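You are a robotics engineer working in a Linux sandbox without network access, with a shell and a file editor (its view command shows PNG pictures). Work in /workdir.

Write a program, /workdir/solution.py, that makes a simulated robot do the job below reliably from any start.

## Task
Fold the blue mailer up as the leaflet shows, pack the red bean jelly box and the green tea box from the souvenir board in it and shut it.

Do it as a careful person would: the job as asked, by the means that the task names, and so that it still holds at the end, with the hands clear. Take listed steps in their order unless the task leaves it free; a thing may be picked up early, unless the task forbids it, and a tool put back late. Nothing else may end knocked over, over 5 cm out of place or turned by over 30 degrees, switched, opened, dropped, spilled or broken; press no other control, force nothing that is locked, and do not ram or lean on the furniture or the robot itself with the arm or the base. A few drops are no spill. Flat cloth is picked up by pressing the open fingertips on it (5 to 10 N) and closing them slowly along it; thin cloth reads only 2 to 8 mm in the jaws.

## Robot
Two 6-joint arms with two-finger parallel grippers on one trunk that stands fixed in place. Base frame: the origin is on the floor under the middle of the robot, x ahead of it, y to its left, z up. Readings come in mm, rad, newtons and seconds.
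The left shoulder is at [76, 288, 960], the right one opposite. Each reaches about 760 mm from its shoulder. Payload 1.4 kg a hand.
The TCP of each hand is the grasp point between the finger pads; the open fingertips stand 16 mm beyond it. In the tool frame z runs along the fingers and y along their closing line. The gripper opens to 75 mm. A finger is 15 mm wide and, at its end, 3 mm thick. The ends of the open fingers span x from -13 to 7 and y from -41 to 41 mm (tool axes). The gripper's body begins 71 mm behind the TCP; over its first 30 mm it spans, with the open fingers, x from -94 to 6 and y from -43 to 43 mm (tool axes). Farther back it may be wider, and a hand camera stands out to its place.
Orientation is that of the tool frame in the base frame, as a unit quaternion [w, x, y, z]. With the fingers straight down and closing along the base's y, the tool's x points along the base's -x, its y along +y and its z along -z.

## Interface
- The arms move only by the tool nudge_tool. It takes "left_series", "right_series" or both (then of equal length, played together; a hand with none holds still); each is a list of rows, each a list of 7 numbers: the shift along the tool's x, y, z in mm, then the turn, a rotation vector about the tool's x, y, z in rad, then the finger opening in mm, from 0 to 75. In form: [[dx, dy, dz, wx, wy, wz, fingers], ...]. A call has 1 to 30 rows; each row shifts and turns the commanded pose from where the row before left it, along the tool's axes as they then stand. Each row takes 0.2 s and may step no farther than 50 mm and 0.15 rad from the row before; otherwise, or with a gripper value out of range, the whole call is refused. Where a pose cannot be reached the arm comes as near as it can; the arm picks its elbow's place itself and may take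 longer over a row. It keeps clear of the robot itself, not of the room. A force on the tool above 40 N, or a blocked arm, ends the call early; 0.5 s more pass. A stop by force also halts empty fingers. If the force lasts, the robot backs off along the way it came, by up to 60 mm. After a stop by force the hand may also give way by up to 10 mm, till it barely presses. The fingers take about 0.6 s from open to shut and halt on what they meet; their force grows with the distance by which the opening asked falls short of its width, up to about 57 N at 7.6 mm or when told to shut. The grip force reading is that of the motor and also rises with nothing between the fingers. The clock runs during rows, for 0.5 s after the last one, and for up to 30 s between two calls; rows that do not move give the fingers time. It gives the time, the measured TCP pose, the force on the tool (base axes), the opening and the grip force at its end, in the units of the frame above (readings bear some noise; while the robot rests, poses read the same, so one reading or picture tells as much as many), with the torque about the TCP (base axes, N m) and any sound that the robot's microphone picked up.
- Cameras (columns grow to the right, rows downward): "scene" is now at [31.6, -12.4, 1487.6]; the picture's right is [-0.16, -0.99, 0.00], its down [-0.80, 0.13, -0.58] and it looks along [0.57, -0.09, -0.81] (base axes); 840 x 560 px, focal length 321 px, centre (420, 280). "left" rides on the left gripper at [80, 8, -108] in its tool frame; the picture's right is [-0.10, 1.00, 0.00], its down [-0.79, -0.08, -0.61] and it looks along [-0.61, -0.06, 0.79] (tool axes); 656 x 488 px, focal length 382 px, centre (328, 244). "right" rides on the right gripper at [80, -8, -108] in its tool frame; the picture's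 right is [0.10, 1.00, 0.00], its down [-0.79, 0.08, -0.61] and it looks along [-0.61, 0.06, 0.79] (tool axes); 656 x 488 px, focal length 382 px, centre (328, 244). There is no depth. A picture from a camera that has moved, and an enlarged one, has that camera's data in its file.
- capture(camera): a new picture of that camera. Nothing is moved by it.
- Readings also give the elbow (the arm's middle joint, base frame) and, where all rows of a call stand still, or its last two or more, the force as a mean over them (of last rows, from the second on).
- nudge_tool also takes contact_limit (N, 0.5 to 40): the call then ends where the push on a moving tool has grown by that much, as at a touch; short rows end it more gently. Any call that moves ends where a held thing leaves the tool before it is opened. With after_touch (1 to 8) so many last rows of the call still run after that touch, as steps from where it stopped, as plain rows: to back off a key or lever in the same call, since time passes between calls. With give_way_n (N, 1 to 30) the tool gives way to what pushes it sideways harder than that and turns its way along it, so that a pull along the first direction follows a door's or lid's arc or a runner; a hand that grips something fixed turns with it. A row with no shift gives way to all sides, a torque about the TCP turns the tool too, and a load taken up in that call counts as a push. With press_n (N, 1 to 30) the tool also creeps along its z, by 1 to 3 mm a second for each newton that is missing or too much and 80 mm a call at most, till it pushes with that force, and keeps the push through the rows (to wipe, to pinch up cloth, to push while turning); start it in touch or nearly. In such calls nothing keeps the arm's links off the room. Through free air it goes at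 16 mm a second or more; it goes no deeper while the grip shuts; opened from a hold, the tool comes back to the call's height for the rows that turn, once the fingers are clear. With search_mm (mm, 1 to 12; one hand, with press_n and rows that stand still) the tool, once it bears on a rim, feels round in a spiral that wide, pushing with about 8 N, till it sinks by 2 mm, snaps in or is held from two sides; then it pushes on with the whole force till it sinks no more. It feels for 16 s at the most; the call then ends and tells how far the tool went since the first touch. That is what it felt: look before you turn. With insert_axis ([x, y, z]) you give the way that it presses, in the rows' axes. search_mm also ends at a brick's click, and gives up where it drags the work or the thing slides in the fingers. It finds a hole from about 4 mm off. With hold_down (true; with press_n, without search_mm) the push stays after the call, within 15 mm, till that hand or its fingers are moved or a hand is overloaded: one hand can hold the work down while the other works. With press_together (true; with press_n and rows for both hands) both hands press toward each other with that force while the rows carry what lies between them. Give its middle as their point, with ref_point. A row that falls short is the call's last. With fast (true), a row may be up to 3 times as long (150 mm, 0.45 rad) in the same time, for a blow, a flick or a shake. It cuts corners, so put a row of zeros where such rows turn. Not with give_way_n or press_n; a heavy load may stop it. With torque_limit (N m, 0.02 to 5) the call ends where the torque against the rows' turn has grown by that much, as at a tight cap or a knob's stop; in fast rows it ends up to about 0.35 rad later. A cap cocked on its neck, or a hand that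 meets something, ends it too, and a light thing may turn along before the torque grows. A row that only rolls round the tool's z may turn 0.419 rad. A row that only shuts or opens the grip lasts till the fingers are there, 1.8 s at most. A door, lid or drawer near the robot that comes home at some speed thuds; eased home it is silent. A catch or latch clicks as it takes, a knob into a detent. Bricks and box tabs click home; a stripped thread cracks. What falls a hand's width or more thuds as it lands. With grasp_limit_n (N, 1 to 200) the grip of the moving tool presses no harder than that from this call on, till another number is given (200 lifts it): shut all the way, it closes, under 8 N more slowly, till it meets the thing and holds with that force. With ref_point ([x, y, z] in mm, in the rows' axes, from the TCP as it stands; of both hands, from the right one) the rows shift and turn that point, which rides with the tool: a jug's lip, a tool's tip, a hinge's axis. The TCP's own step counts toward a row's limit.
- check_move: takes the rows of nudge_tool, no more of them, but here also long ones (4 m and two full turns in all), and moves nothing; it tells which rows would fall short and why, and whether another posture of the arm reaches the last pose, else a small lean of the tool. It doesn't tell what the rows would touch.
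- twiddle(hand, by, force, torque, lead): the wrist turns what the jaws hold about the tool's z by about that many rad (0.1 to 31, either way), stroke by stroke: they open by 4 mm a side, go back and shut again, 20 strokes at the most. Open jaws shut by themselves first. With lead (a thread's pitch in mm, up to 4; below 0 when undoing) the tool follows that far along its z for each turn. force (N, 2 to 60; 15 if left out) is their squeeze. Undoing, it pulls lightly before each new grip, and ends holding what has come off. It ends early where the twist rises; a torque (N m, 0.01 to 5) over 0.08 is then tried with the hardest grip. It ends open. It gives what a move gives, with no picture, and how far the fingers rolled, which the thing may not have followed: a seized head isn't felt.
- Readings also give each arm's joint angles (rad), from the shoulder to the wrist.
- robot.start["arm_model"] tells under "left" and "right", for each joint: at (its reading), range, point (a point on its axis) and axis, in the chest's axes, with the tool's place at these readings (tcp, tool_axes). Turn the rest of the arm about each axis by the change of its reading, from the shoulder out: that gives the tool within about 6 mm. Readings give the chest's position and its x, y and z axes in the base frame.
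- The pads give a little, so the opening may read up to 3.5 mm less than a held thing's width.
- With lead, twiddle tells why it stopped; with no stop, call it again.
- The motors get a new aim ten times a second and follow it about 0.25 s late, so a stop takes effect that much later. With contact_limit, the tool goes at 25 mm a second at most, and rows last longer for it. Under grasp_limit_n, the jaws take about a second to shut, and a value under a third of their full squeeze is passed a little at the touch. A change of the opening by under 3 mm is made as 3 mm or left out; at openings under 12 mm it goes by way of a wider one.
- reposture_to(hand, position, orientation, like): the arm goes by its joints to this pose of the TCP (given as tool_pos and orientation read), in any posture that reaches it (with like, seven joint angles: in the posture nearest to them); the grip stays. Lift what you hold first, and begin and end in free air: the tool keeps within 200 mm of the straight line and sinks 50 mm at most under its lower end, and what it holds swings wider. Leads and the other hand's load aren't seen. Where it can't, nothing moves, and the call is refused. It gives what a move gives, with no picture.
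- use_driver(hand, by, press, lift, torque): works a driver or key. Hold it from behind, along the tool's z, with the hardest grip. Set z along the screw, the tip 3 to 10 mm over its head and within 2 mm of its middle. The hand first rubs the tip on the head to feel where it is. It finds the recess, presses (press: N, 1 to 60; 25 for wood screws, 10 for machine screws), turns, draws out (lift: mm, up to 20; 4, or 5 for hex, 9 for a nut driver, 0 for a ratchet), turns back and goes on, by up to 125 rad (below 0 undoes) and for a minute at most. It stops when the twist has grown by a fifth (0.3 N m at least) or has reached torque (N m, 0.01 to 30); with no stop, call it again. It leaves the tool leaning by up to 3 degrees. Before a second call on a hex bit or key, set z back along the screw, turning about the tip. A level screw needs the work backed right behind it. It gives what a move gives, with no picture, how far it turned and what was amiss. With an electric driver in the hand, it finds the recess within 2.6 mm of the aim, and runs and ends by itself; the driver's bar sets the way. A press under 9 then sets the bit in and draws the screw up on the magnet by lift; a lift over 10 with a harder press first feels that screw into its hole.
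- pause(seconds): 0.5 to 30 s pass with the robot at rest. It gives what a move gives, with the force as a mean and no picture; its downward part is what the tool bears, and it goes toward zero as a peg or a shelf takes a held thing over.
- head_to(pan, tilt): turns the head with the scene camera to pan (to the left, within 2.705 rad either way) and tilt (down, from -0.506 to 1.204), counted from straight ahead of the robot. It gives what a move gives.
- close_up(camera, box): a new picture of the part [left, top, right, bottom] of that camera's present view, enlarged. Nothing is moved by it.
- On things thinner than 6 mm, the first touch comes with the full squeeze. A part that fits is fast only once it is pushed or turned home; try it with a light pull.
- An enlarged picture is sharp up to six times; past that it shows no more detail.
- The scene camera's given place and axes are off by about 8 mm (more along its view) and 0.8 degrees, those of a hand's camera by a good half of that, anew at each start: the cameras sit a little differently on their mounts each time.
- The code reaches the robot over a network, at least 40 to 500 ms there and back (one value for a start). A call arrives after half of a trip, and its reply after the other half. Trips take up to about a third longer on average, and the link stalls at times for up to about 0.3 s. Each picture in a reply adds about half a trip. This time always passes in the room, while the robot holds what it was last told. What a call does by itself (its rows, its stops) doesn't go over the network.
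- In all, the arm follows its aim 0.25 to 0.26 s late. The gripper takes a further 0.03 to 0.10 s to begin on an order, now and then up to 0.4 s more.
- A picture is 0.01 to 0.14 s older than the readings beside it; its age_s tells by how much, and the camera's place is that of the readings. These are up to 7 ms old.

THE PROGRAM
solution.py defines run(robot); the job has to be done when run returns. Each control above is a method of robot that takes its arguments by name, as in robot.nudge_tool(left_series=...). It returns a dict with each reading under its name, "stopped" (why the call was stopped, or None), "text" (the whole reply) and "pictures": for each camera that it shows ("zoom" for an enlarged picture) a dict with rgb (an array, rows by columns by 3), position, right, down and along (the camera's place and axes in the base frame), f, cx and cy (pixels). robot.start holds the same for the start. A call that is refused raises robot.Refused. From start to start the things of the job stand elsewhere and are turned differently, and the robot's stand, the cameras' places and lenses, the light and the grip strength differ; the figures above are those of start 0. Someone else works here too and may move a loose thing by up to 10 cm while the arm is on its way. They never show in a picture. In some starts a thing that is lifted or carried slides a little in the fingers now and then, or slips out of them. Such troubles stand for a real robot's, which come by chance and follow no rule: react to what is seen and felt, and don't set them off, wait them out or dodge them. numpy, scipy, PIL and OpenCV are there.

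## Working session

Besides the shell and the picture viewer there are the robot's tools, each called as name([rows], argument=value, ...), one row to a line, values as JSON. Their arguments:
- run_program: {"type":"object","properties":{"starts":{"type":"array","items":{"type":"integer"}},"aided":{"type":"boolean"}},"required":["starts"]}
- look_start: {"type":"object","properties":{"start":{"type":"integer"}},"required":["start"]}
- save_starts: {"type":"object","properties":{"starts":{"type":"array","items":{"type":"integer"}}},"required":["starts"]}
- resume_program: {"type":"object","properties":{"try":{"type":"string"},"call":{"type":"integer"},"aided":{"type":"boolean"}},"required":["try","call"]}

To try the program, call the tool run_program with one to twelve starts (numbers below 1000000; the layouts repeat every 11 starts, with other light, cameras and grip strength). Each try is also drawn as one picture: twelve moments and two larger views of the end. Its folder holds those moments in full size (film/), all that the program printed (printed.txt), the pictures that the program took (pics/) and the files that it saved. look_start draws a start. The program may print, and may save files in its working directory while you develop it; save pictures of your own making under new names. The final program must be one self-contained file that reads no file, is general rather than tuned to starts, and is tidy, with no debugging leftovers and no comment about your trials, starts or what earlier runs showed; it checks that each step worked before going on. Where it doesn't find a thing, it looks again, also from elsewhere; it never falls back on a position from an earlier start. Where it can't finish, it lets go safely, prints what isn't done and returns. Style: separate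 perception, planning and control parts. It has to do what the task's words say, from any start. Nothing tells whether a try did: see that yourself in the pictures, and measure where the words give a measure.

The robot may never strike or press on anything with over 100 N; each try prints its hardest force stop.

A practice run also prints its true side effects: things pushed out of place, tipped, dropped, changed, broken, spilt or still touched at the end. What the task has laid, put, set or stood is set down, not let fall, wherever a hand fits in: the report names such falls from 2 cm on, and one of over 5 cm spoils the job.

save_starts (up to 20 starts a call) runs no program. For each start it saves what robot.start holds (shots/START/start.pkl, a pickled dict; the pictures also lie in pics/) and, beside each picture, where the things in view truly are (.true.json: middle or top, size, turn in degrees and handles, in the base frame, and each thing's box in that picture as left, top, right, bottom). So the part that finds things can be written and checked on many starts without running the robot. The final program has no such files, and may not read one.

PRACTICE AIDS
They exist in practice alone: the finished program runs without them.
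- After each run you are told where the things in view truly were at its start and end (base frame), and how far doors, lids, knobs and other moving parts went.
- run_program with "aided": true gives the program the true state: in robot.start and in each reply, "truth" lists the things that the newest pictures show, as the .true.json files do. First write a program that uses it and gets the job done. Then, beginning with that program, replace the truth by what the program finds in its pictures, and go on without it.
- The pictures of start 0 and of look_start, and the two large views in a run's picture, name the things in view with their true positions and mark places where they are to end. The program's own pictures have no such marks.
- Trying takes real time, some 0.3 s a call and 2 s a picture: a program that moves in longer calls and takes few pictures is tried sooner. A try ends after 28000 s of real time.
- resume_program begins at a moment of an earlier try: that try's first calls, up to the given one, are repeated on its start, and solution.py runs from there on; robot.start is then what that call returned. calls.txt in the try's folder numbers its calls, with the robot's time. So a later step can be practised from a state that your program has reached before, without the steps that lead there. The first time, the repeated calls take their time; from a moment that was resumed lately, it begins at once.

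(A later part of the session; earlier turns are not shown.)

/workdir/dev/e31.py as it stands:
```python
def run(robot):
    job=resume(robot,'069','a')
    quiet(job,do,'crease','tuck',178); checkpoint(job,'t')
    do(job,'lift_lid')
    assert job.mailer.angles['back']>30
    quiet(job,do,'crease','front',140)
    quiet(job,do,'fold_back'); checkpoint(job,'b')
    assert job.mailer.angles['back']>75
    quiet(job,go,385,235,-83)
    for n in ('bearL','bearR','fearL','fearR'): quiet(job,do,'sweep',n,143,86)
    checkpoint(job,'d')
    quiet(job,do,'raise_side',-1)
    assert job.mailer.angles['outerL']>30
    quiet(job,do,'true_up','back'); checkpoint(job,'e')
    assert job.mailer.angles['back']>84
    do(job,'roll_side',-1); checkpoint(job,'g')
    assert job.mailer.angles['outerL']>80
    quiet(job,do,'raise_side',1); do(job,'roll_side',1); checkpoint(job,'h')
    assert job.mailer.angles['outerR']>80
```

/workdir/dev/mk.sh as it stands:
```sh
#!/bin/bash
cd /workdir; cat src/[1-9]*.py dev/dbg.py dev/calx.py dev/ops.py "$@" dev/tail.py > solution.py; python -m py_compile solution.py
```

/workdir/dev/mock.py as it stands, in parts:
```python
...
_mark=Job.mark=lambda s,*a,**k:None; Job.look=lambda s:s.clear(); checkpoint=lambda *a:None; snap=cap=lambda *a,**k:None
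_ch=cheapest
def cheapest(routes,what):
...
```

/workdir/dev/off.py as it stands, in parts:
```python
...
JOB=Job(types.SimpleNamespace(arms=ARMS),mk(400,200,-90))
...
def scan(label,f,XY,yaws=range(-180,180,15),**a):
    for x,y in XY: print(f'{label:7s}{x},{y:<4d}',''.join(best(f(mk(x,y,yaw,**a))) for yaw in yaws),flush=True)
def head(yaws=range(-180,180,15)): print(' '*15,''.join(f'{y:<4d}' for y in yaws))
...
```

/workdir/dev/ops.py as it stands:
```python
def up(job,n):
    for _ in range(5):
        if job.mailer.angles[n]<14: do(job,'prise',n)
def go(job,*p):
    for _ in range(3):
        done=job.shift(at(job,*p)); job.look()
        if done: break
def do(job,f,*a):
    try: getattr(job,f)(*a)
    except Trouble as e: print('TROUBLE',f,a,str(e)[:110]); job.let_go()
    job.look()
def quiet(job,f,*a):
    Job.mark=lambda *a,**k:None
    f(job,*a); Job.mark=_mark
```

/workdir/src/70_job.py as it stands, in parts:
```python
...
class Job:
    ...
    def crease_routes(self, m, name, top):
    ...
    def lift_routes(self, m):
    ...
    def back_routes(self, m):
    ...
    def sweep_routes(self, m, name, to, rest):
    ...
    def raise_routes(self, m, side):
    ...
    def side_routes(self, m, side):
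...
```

```bash
cd /workdir && sed -i 's/385,235,-83/375,235,-90/' dev/e31.py dev/e33.py && python dev/mock.py dev/e33.py 10;  dev/mk.sh dev/e33.py
cat > tmp/maps.py <<'E'
exec(open('/workdir/dev/off.py').read())
E={k:87 for k in E}
XY=[(x,y) for x in (360,410,460) for y in (0,100,180,240,300)]
Y_=list(range(-130,-49,10))
def two(l,f,**a):
    print(l); head(Y_); scan('',f,XY,Y_,**a)
A=dict(front=78,back=82,tuck=5)
two('bearL',lambda m:JOB.sweep_routes(m,'bearL',143,86),bearL=-18,**A)
two('bearR',lambda m:JOB.sweep_routes(m,'bearR',143,86),bearR=-18,bearL=87,**A)
two('raiseL',lambda m:JOB.raise_routes(m,-1),**A,**E)
two('raiseR',lambda m:JOB.raise_routes(m,1),**A,**E)
A['back']=88
two('rollL',lambda m:JOB.side_routes(m,-1),outerL=50,**A,**E)
two('rollR',lambda m:JOB.side_routes(m,1),outerR=50,**A,**E)
Y_=list(range(-75,31,15))
two('tuck',lambda m:JOB.crease_routes(m,'tuck',178),front=25,tuck=21)
two('lift',lambda m:JOB.lift_routes(m),front=25,tuck=100)
two('front',lambda m:JOB.crease_routes(m,'front',140),front=25,back=65,tuck=5)
two('back',lambda m:JOB.back_routes(m),front=78,back=62,tuck=5)
E
OMP_NUM_THREADS=1 nohup python tmp/maps.py > tmp/maps.txt 2>&1 &
```

```text
start 10 [fold the tuck: l10] [lift the lid: l4] [fold the front: l4] [fold the back wall: l3] [move the mailer: l7] [fold the flap bearL: l1] [fold the flap bearR: r3] [fold the flap fearL: l0] TROUBLE sweep ('fearR', 143, 86) no way was found to fold the flap fearR
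TROUBLE raise_side (-1,) no way was found to raise a side wall
EXC AssertionError() [('run', 13)]
214 calls 429s cpu 14
```

```bash
cd /workdir && sed -i 's/^_ch=cheapest/Body.miss=lambda s,h:np.zeros(3)\n_ch=cheapest/' dev/mock.py && python dev/mock.py dev/e33.py 10;  dev/mk.sh dev/e33.py
```

```text
start 10 [fold the tuck: l10] [lift the lid: l4] [fold the front: l4] [fold the back wall: l7] [move the mailer: l7] [fold the flap bearL: l1] [fold the flap bearR: r2] [fold the flap fearL: l-0] [fold the flap fearR: r0] [raise a side wall: l5] [set the back wall upright: l6] [roll a side wall: l6] [raise a side wall: r1] [roll a side wall: r2] [move the mailer: l7] [pack the red bean jelly box: r2] [ 336.2 -133.2    5.5]
[pack the green tea box: l3] [273.1 -63.9   6. ]
[fold the flap wingL: l1] [fold the flap wingR: l8] [fold the tuck: l-1] [fold the lid: l-1] ok 351 calls 906s cpu 34
```

resume_program(try="069_start10", call=51, aided=true)

```text
start 10: the program ran to its end; ended at 1298 s after 558 calls; force stops 0; side effects: none; picture: runs/072_start10/film.png
truly, at the start (base frame, mm): blue mailer middle [426.0, 267.0, 747.0], turned -61.0 degrees; red bean jelly box middle [577.0, -98.0, 762.0], turned 8.0 degrees; blue mailer inside top [430.0, 269.0, 748.0], turned -61.0 degrees; green tea box middle [564.0, -5.0, 761.0], turned 8.0 degrees; blue mailer front wall middle [349.0, 224.0, 747.0], turned to 0.0 degrees (shut 90.0, open 0.0); blue mailer left front ear middle [294.0, 325.0, 747.0], turned to -0.0 degrees (shut 90.0, open 0.0); blue mailer left outer wall middle [365.0, 377.0, 747.0], turned to -0.0 degrees (shut 90.0, open 0.0); blue mailer right front ear middle [406.0, 124.0, 747.0], turned to -0.0 degrees (shut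 90.0, open 0.0); blue mailer left wall top middle [347.0, 409.0, 747.0], turned to 0.0 degrees (shut 90.0, open 0.0); blue mailer left inner wall middle [330.0, 439.0, 747.0], turned to 0.0 degrees (shut 90.0, open 0.0); blue mailer right outer wall middle [488.0, 157.0, 747.0], turned to -0.0 degrees (shut 90.0, open 0.0); blue mailer back wall middle [504.0, 311.0, 747.0], turned to -0.0 degrees (shut 90.0, open 0.0); blue mailer left back ear middle [447.0, 411.0, 747.0], turned to 0.0 degrees (shut 90.0, open 0.0); blue mailer right wall top middle [505.0, 126.0, 747.0], turned to 0.0 degrees (shut 90.0, open 0.0); blue mailer right back ear middle [559.0, 210.0, 747.0], turned to 0.0 degrees (shut 90.0, open 0.0); blue mailer right inner wall middle [523.0, 95.0, 747.0], turned to 0.0 degrees (shut 90.0, open 0.0)
truly, at the end (base frame, mm): blue mailer middle [367.0, 178.0, 747.0], turned -16.0 degrees; red bean jelly box middle [343.0, 186.0, 759.0], turned 73.0 degrees; blue mailer inside top [368.0, 182.0, 748.0], turned -16.0 degrees; green tea box middle [393.0, 172.0, 758.0], turned 74.0 degrees; blue mailer left lid wing middle [275.0, 242.0, 864.0], turned to 1.3 degrees (shut 90.0, open 0.0); blue mailer lid middle [377.0, 214.0, 864.0], turned to 17.7 degrees (shut 90.0, open 0.0); blue mailer tuck flap middle [368.0, 183.0, 941.0], turned to 11.3 degrees (shut 90.0, open 0.0); blue mailer left wall top middle [280.0, 203.0, 812.0], turned to 84.0 degrees (shut 90.0, open 0.0); blue mailer back wall middle [382.0, 232.0, 780.0], turned to 91.2 degrees (shut 90.0, open 0.0); blue mailer left outer wall middle [277.0, 203.0, 780.0], turned to 89.6 degrees (shut 90.0, open 0.0); blue mailer left inner wall middle [284.0, 202.0, 781.0], turned to 95.3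 degrees (shut 90.0, open 0.0); blue mailer left front ear middle [272.0, 172.0, 778.0], turned to 89.5 degrees (shut 90.0, open 0.0); blue mailer right lid wing middle [479.0, 186.0, 864.0], turned to -1.4 degrees (shut 90.0, open 0.0); blue mailer right wall top middle [454.0, 154.0, 812.0], turned to 81.8 degrees (shut 90.0, open 0.0); blue mailer front wall middle [352.0, 124.0, 779.0], turned to 89.5 degrees (shut 90.0, open 0.0); blue mailer right inner wall middle [450.0, 155.0, 781.0], turned to 97.5 degrees (shut 90.0, open 0.0)
truly, parts that move: blue mailer front wall turns from 90 (shut) to 0 (open) degrees: 0 at the start, 0 to 138.2 on the way, 89.5 at the end; blue mailer left front ear turns from 90 (shut) to 0 (open) degrees: -0 at the start, -4.8 to 153.2 on the way, 89.5 at the end; blue mailer left outer wall turns from 90 (shut) to 0 (open) degrees: -0 at the start, -0.2 to 90.4 on the way, 89.6 at the end; blue mailer right front ear turns from 90 (shut) to 0 (open) degrees: -0 at the start, -4.8 to 149.5 on the way, 89.5 at the end; blue mailer left wall top turns from 90 (shut) to 0 (open) degrees: 0 at the start, -0.1 to 97.9 on the way, 84 at the end; blue mailer left inner wall turns from 90 (shut) to 0 (open) degrees: 0 at the start, -0.1 to 99.2 on the way, 95.3 at the end; blue mailer right outer wall turns from 90 (shut) to 0 (open) degrees: -0 at the start, -0 to 90.4 on the way, 89.6 at the end; blue mailer back wall turns from 90 (shut) to 0 (open) degrees: -0 at the start, -0.1 to 148.2 on the way, 91.2 at the end
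] g45/0] innerR=10 outerR=90 topR=12
r [[81.  -7.3 98.8] g62/0] innerR=14 topR=38
r [[70.5 -7.  71.2] g72/0] topR=68
r [[70.9 -8.2 44.1] g69/0] topR=98
r [[71.1 -6.2 33.1] g61/0] innerR=25
r [[75.7 -6.1 18.3] g49/0] innerR=45
r [[79.7 -8.2  9.1] g35/1] innerL=96 innerR=59 outerR=89
sq [[92.1 -6.8 13.7] g8/55] innerR=108 topL=84 topR=72 y=225
LOOK  back=88 fearL=90 fearR=90 front=88 innerL=95 innerR=99 outerL=90 topL=84 topR=80 tuck=4 x=378 y=225 yaw=-89
CK h 454
  SOUND 461 ['heard:click, click']
LOOK  back=89 fearL=90 front=89 innerL=95 innerR=98 outerL=90 topL=84 topR=82 tuck=4 x=377 y=200 yaw=-35
gripped [[ 349.9 -145.2   10.6] g48/0] 
over [[-26.6   8.7  43. ] g32/7] 
down [[-25.4   5.3   6.8] g33/7] 
off [[-26.2  11.6  92.5] g43/0] 
LOOK  back=89 fearL=90 front=89 innerL=95 innerR=98 outerL=90 topL=84 topR=82 tuck=4 x=377 y=200 yaw=-35
[-26.2   1.1   2.5]
gripped [[277.4 -85.8  17.1] g47/0] 
over [[26.9 -1.9 40.9] g43/6] 
down [[25.7 -1.2 15.9] g43/7] 
off [[28.9  0.8 92.7] g53/0] 
LOOK  back=89 fearL=90 front=89 innerL=95 innerR=98 outerL=90 topL=84 topR=82 tuck=4 x=377 y=200 yaw=-35
[27.   1.2  3. ]
CK p 520
drift [377.5 198.4 745.5]  
s [[-125.7   73.   119.4] g0/38] 
s [[-124.7   50.7  120.1] g0/38] back=91 lid=4 wingL=6
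s [[-121.5   31.8  115.7] g0/38] x=369 y=195 yaw=-28
s [[-112.9   18.2  115.4] g0/38] wingL=4 x=363 y=190 yaw=-23
s [[-98.8  11.5 113.6] g0/38] lid=8 tilt=2 wingL=2 x=360 y=187 yaw=-21
s [[-76.5  13.1 119.3] g0/38] x=357 y=183 yaw=-18
s [[-58.4  16.5 123.4] g0/38] lid=16 tilt=5 tuck=11
s [[-47.4  30.1 118. ] g0/38] lid=12 tilt=2 tuck=16
s [[-28.7  43.6 126.9] g0/38] lid=14 outerR=90 tilt=4 tuck=35 x=370 y=180
LOOK  back=91 fearL=90 front=90 innerL=95 innerR=98 lid=5 outerL=90 topL=84 topR=82 tuck=11 wingL=2 x=367 y=178 yaw=-16
TROUBLE fold_wing ('wingR',) no way was found to fold the flap wingR
LOOK  back=91 fearL=90 front=90 innerL=95 innerR=98 lid=5 outerL=90 topL=84 topR=82 tuck=11 wingL=2 x=367 y=178 yaw=-16
CK w 574
drift [367.4 179.  745.5]  tilt=0
s [[-39.8  44.5 220.7] g0/43] 
s [[-39.2  18.5 213.4] g0/43] lid=11 tuck=14
s [[-39.4   6.2 205.2] g0/43] lid=16 tuck=18
s [[-39.9  -1.2 195.7] g0/43] lid=19 tuck=22
s [[-39.4  -7.2 184.4] g0/43] lid=24 tuck=24
s [[-39.1  -7.6 170. ] g0/43] lid=30 tuck=22
s [[-39.7  -3.7 158.5] g0/43] lid=34 tuck=13 wingR=-3
LOOK  back=91 fearL=90 front=90 innerL=95 innerR=98 lid=18 outerL=90 topL=84 topR=82 tuck=11 x=367 y=178 yaw=-16
CK u 609
EXC AssertionError() [('run', 1634), ('rest', 1641)]
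```

```bash
cd /workdir; grep -v '^ *[0-9]*,[0-9]* *\( \.  \)*$' tmp/maps.txt | sed 's/^ \{7\}//; s/ *$//'
```

```text
bearL
         -130-120-110-100-90 -80 -70 -60 -50
360,0     .   .  l5  l1  l1  l1  l2  l2  l13
360,100   .   .  l7  l3  l1  l1  l2  l2  l6
360,180   .   .  l11 l4  l1  l1  l1  l2  l5
360,240   .   .   .  l6  l3  l1  l1  l1  l4
360,300   .   .   .  l17 l6  l3  l2  l2  l3
410,0     .   .   .  l5  l1  l1  l1  l1  l2
410,100   .   .   .  l7  l1  l1  l1  l1  l2
410,180   .   .   .  l11 l3  l1  l1  l1  l2
410,240   .   .   .   .  l8  l3  l1  l1  l2
410,300   .   .   .   .  l24 l6  l2  l3   .
460,0     .   .   .  l15 l4  l1  l1  l1  l1
460,100   .   .   .   .  l6  l2  l1  l1  l1
460,180   .   .   .   .  l21 l3  l1  l1  l1
460,240   .   .   .   .   .  l6  l2  l3   .
460,300   .   .   .   .   .   .  l10  .   .
bearR
         -130-120-110-100-90 -80 -70 -60 -50
360,0    r14 r4  r2  r1  r1  r1  r5   .   .
360,100   .  r4  r1  r1  r1  r1  r14  .   .
360,180   .  r8  r2  r1  r1  r1   .   .   .
360,240   .  r8  r2  r2  r1  r2   .   .   .
360,300  r8  r12 r3  r2  r2   .   .   .   .
410,0    r1  r1  r1  r1  r1  r3  r13  .   .
410,100  r1  r1  r1  r1  r1  r6   .   .   .
410,180  r2  r2  r1  r1  r2  r11  .   .   .
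410,240  r2  r2  r2  r1  r12  .   .   .   .
410,300  r5  r2  r2  r2   .   .   .   .   .
460,0    r1  r1  r1  r1  r5   .   .   .   .
460,100  r1  r1  r1  r1   .   .   .   .   .
460,180  r1  r1  r1  r1   .   .   .   .   .
460,240  r2  r2  r1  r1   .   .   .   .   .
460,300  r4  r2  r2   .   .   .   .   .   .
raiseL
         -130-120-110-100-90 -80 -70 -60 -50
360,0    l4  l3  l3  l2  l2  l4   .   .   .
360,100  l5  l3  l5  l4  l2   .   .   .   .
360,180   .  l4  l5  l4  l4   .  l20  .   .
360,240   .  l6  l5  l4   .   .   .   .   .
360,300   .   .  l18 l5   .   .   .   .   .
410,0    l4  l3  l2  l2  l2  l3  l14  .   .
410,100  l5  l3  l4  l3  l2  l3  l14  .   .
410,180   .  l4  l5  l3  l3  l3   .   .   .
410,240   .  l5  l5  l4  l5  l4   .   .   .
410,300   .  l30 l24 l21 l21 l23  .   .   .
460,0    l4  l2  l4  l2  l2  l2  l2  l3  l26
460,100   .  l2  l3  l3  l3  l2  l2  l3  l26
460,180   .  l3  l4  l3  l3  l3  l2  l4   .
460,240   .  l15 l5  l4  l5  l4  l19  .   .
raiseR
         -130-120-110-100-90 -80 -70 -60 -50
360,0     .   .   .  r4  r2  r2  r4  r3  r3
360,100   .   .   .  r4  r2  r2  r3  r3  r3
360,180   .   .   .  r3  r1  r2  r3  r2  r3
360,240   .   .   .  r3  r1  r2  r3  r2  r3
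360,300   .   .   .  r3  r2  r2  r2  r2  r3
410,0     .   .  r14 r3  r2  r2  r3  r3  r4
410,100   .   .  r13 r3  r2  r2  r3  r3  r3
410,180   .   .  r14 r3  r1  r2  r3  r3  r3
410,240   .   .  r8  r3  r1  r2  r3  r2  r3
410,300   .  r5  r4  r2  r1  r2  r2  r2  r3
460,0     .  r3  r2  r3  r2  r2  r3  r2  r5
460,100   .  r15 r2  r2  r2  r2  r3  r2  r4
460,180   .  r3  r4  r2  r1  r2  r3  r2  r4
460,240  r19 r3  r2  r2  r1  r2  r3  r2  r4
460,300  r14 r3  r2  r2  r1  r2  r3  r2  r5
rollL
         -130-120-110-100-90 -80 -70 -60 -50
360,0     .   .  l11  .  l4  l10  .   .   .
360,100   .   .  l7  l21 l5  l12  .   .   .
360,180   .   .   .  l11 l5  l12  .   .   .
360,240   .   .   .  l6  l5  l12  .   .   .
360,300   .   .  l18 l54 l14 l12  .   .   .
410,0     .   .  l5  l5  l4  l4  l4   .   .
410,100   .   .  l5  l5  l5  l4  l4  l16  .
410,180   .   .  l5  l7  l5  l5  l4  l14  .
410,240   .  l16 l44 l5  l7  l5  l5  l14  .
410,300   .  l65 l54 l44 l5  l7  l5   .   .
460,0    l10 l5  l5  l5  l4  l4  l4   .   .
460,100  l7  l5  l5  l5  l5  l5  l4  l4  l30
460,180  l28  .  l5  l6  l5  l5  l5  l4   .
460,240   .  l9  l23 l5  l5  l5  l5   .   .
460,300   .   .  l9   .  l5  l5  l47  .   .
rollR
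         -130-120-110-100-90 -80 -70 -60 -50
360,0     .   .   .  r10 r4   .  r11  .   .
360,100   .   .   .  r12 r5  r61  .   .   .
360,180   .   .   .   .   .  r5   .   .   .
360,240   .   .   .   .   .  r36 r9  r73  .
360,300   .   .   .   .   .   .   .  r49  .
410,0     .   .  r4  r4  r4  r5  r5   .   .
410,100   .   .   .  r8  r4  r4  r5   .  r18
410,180   .   .   .   .  r43 r5  r5   .   .
410,240   .   .   .   .   .  r18 r6  r6  r12
410,300   .   .   .   .   .   .   .  r32  .
460,0     .   .  r4  r4  r4  r5  r5  r5  r11
460,100   .   .   .  r8  r4  r5  r5  r5  r6
460,180   .   .   .   .  r34 r5  r5  r5  r7
460,240   .   .   .   .   .  r14 r7  r10 r29
tuck
         -75 -60 -45 -30 -15 0   15  30
360,0     .   .  l7  l3  l1  l1  l1  l10
360,100   .   .  l10 l5  l3  l1  l1  l10
360,180   .   .   .  l7  l5  l2  l1  l8
360,240   .   .   .  l10 l5  l3  l2  l8
360,300   .   .   .  l26 l8  l5  l3   .
410,0     .   .  l10 l5  l2  l1  l1  l5
410,100   .   .   .  l7  l3  l1  l1  l5
410,180   .   .   .  l10 l5  l3  l1  l2
410,240   .   .   .   .  l7  l4  l2  l3
410,300   .   .   .   .  l10 l5  l3  l5
460,0     .   .   .  l7  l3  l1  l2  l4
460,100   .   .   .  l10 l5  l2  l1  l2
460,180   .   .   .   .  l7  l3  l1  l1
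460,240   .   .   .   .  l10 l5  l2  l1
460,300   .   .   .   .   .  l7  l3  l2
lift
         -75 -60 -45 -30 -15 0   15  30
360,0    l8  l5  l5  l5  l6  l7   .   .
360,100  l10 l4  l5  l3  l3  l5  l8   .
360,180   .  l7  l5  l4  l3  l3  l5  l9
360,240   .  l13 l5  l4  l4  l3  l4  l7
360,300   .   .  l8  l4  l5  l4  l4  l7
410,0    l9  l6  l5  l5  l6  l8  l12  .
410,100  l10 l6  l4  l4  l4  l5  l6   .
410,180  l12 l7  l4  l4  l3  l4  l5  l8
410,240   .  l10 l6  l5  l4  l3  l5  l6
410,300   .  l20 l7  l4  l5  l4  l3  l5
460,0     .  l7  l7  l5  l6  l9   .   .
460,100   .  l7  l5  l4  l4  l5  l7  l9
460,180   .  l7  l6  l4  l4  l5  l6  l7
460,240   .  l13 l7  l5  l4  l3  l5  l6
460,300   .   .  l8  l6  l5  l5  l4  l5
front
         -75 -60 -45 -30 -15 0   15  30
360,0    r13  .  l14 l12 l13  .   .  r4
360,100   .  l10 l5  l6  l8  l8  l13 r10
360,180   .  l20 l5  l5  l5  l6  l7  l10
360,240   .  l18 l7  l4  l4  l5  l6  l7
360,300  l25 l31 l12 l4  l4  l4  l5  l7
410,0    r16 l10 l8  l9  l14  .  r10 r4
410,100  r21 l6  l5  l6  l7  l10 l14 r10
410,180   .  l11 l5  l4  l5  l7  l9  l13
410,240   .   .  l4  l4  l4  l5  l7  l9
410,300   .   .   .  l4  l4  l4  l5  l7
460,0     .  l11 l5  l8  l13  .  r9  r4
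460,100   .   .  l5  l5  l8  l9   .  r7
460,180   .   .  l6  l4  l5  l7  l9  r10
460,240  l13  .  l5  l4  l4  l5  l7  l12
460,300  l24  .   .  l4  l4  l4  l7  l9
back
         -75 -60 -45 -30 -15 0   15  30
360,0    l5  l4  l2  l3  l3  l14  .   .
360,100  l10 l4  l4  l3  l3  l14  .   .
360,180   .  l6  l5  l3  l3  l17  .   .
360,240   .  l26 l5  l4  l7   .   .   .
360,300   .   .  l13 l6  l13  .   .  l24
410,0    l8  l4  l4  l3  l4   .  l6  l3
410,100  l17 l5  l4  l3  l5   .  l10 l3
410,180   .  l7  l5  l4  l11  .  l13 l3
410,240   .   .  l6  l5   .   .  l13 l3
410,300   .   .  l13 l10  .   .  l14 l3
460,0    l8  l6  l4  l3  l3  l3  l3  l3
460,100   .  l7  l5  l4  l8  l5  l3  l3
460,180   .  l10 l5  l6  l17 l11 l3  l3
460,240   .   .  l7  l13  .  l15 l3  l3
460,300   .   .  l23  .   .  l16 l4  l3
```

```bash
cd /workdir && ls && wc -l src/*.py dev/*.py | tail -70
```

```text
__pycache__
dev
pics
runs
shots
solution.py
src
start0
tmp
    84 src/10_geometry.py
   136 src/20_mailer.py
   162 src/30_arm.py
   136 src/40_vision.py
   253 src/45_planning.py
   159 src/50_control.py
    44 src/60_hands.py
    58 src/65_eyes.py
   470 src/70_job.py
    42 dev/cal1.py
    23 dev/cal2.py
    32 dev/cal3.py
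    66 dev/calx.py
    32 dev/dbg.py
    17 dev/e1.py
    46 dev/e10.py
    56 dev/e11.py
    20 dev/e12.py
     5 dev/e13.py
     9 dev/e14.py
     9 dev/e15.py
    23 dev/e16.py
    20 dev/e17.py
     4 dev/e18.py
    22 dev/e19.py
    26 dev/e2.py
     5 dev/e20.py
     2 dev/e21.py
    21 dev/e22.py
    11 dev/e23.py
    11 dev/e24.py
    10 dev/e25.py
    14 dev/e26.py
    11 dev/e27.py
     5 dev/e28.py
    16 dev/e29.py
    21 dev/e3.py
     5 dev/e30.py
    19 dev/e31.py
     8 dev/e32.py
    28 dev/e33.py
    22 dev/e4.py
     2 dev/e5.py
    21 dev/e6.py
    22 dev/e7.py
    30 dev/e8.py
    44 dev/e9.py
    19 dev/fr1.py
    83 dev/geo.py
   351 dev/job_ctx5.py
   328 dev/job_ctx7a.py
   338 dev/job_ctx7b.py
   336 dev/job_ctx7c.py
   379 dev/job_ctx8a.py
    12 dev/kp.py
    10 dev/lg.py
   126 dev/lib0.py
    29 dev/lift_pinch.py
    39 dev/mock.py
    11 dev/mont.py
    46 dev/off.py
    14 dev/ops.py
     8 dev/sub.py
     7 dev/tail.py
    21 dev/tip1.py
    12 dev/top.py
    16 dev/util.py
  4467 total
```

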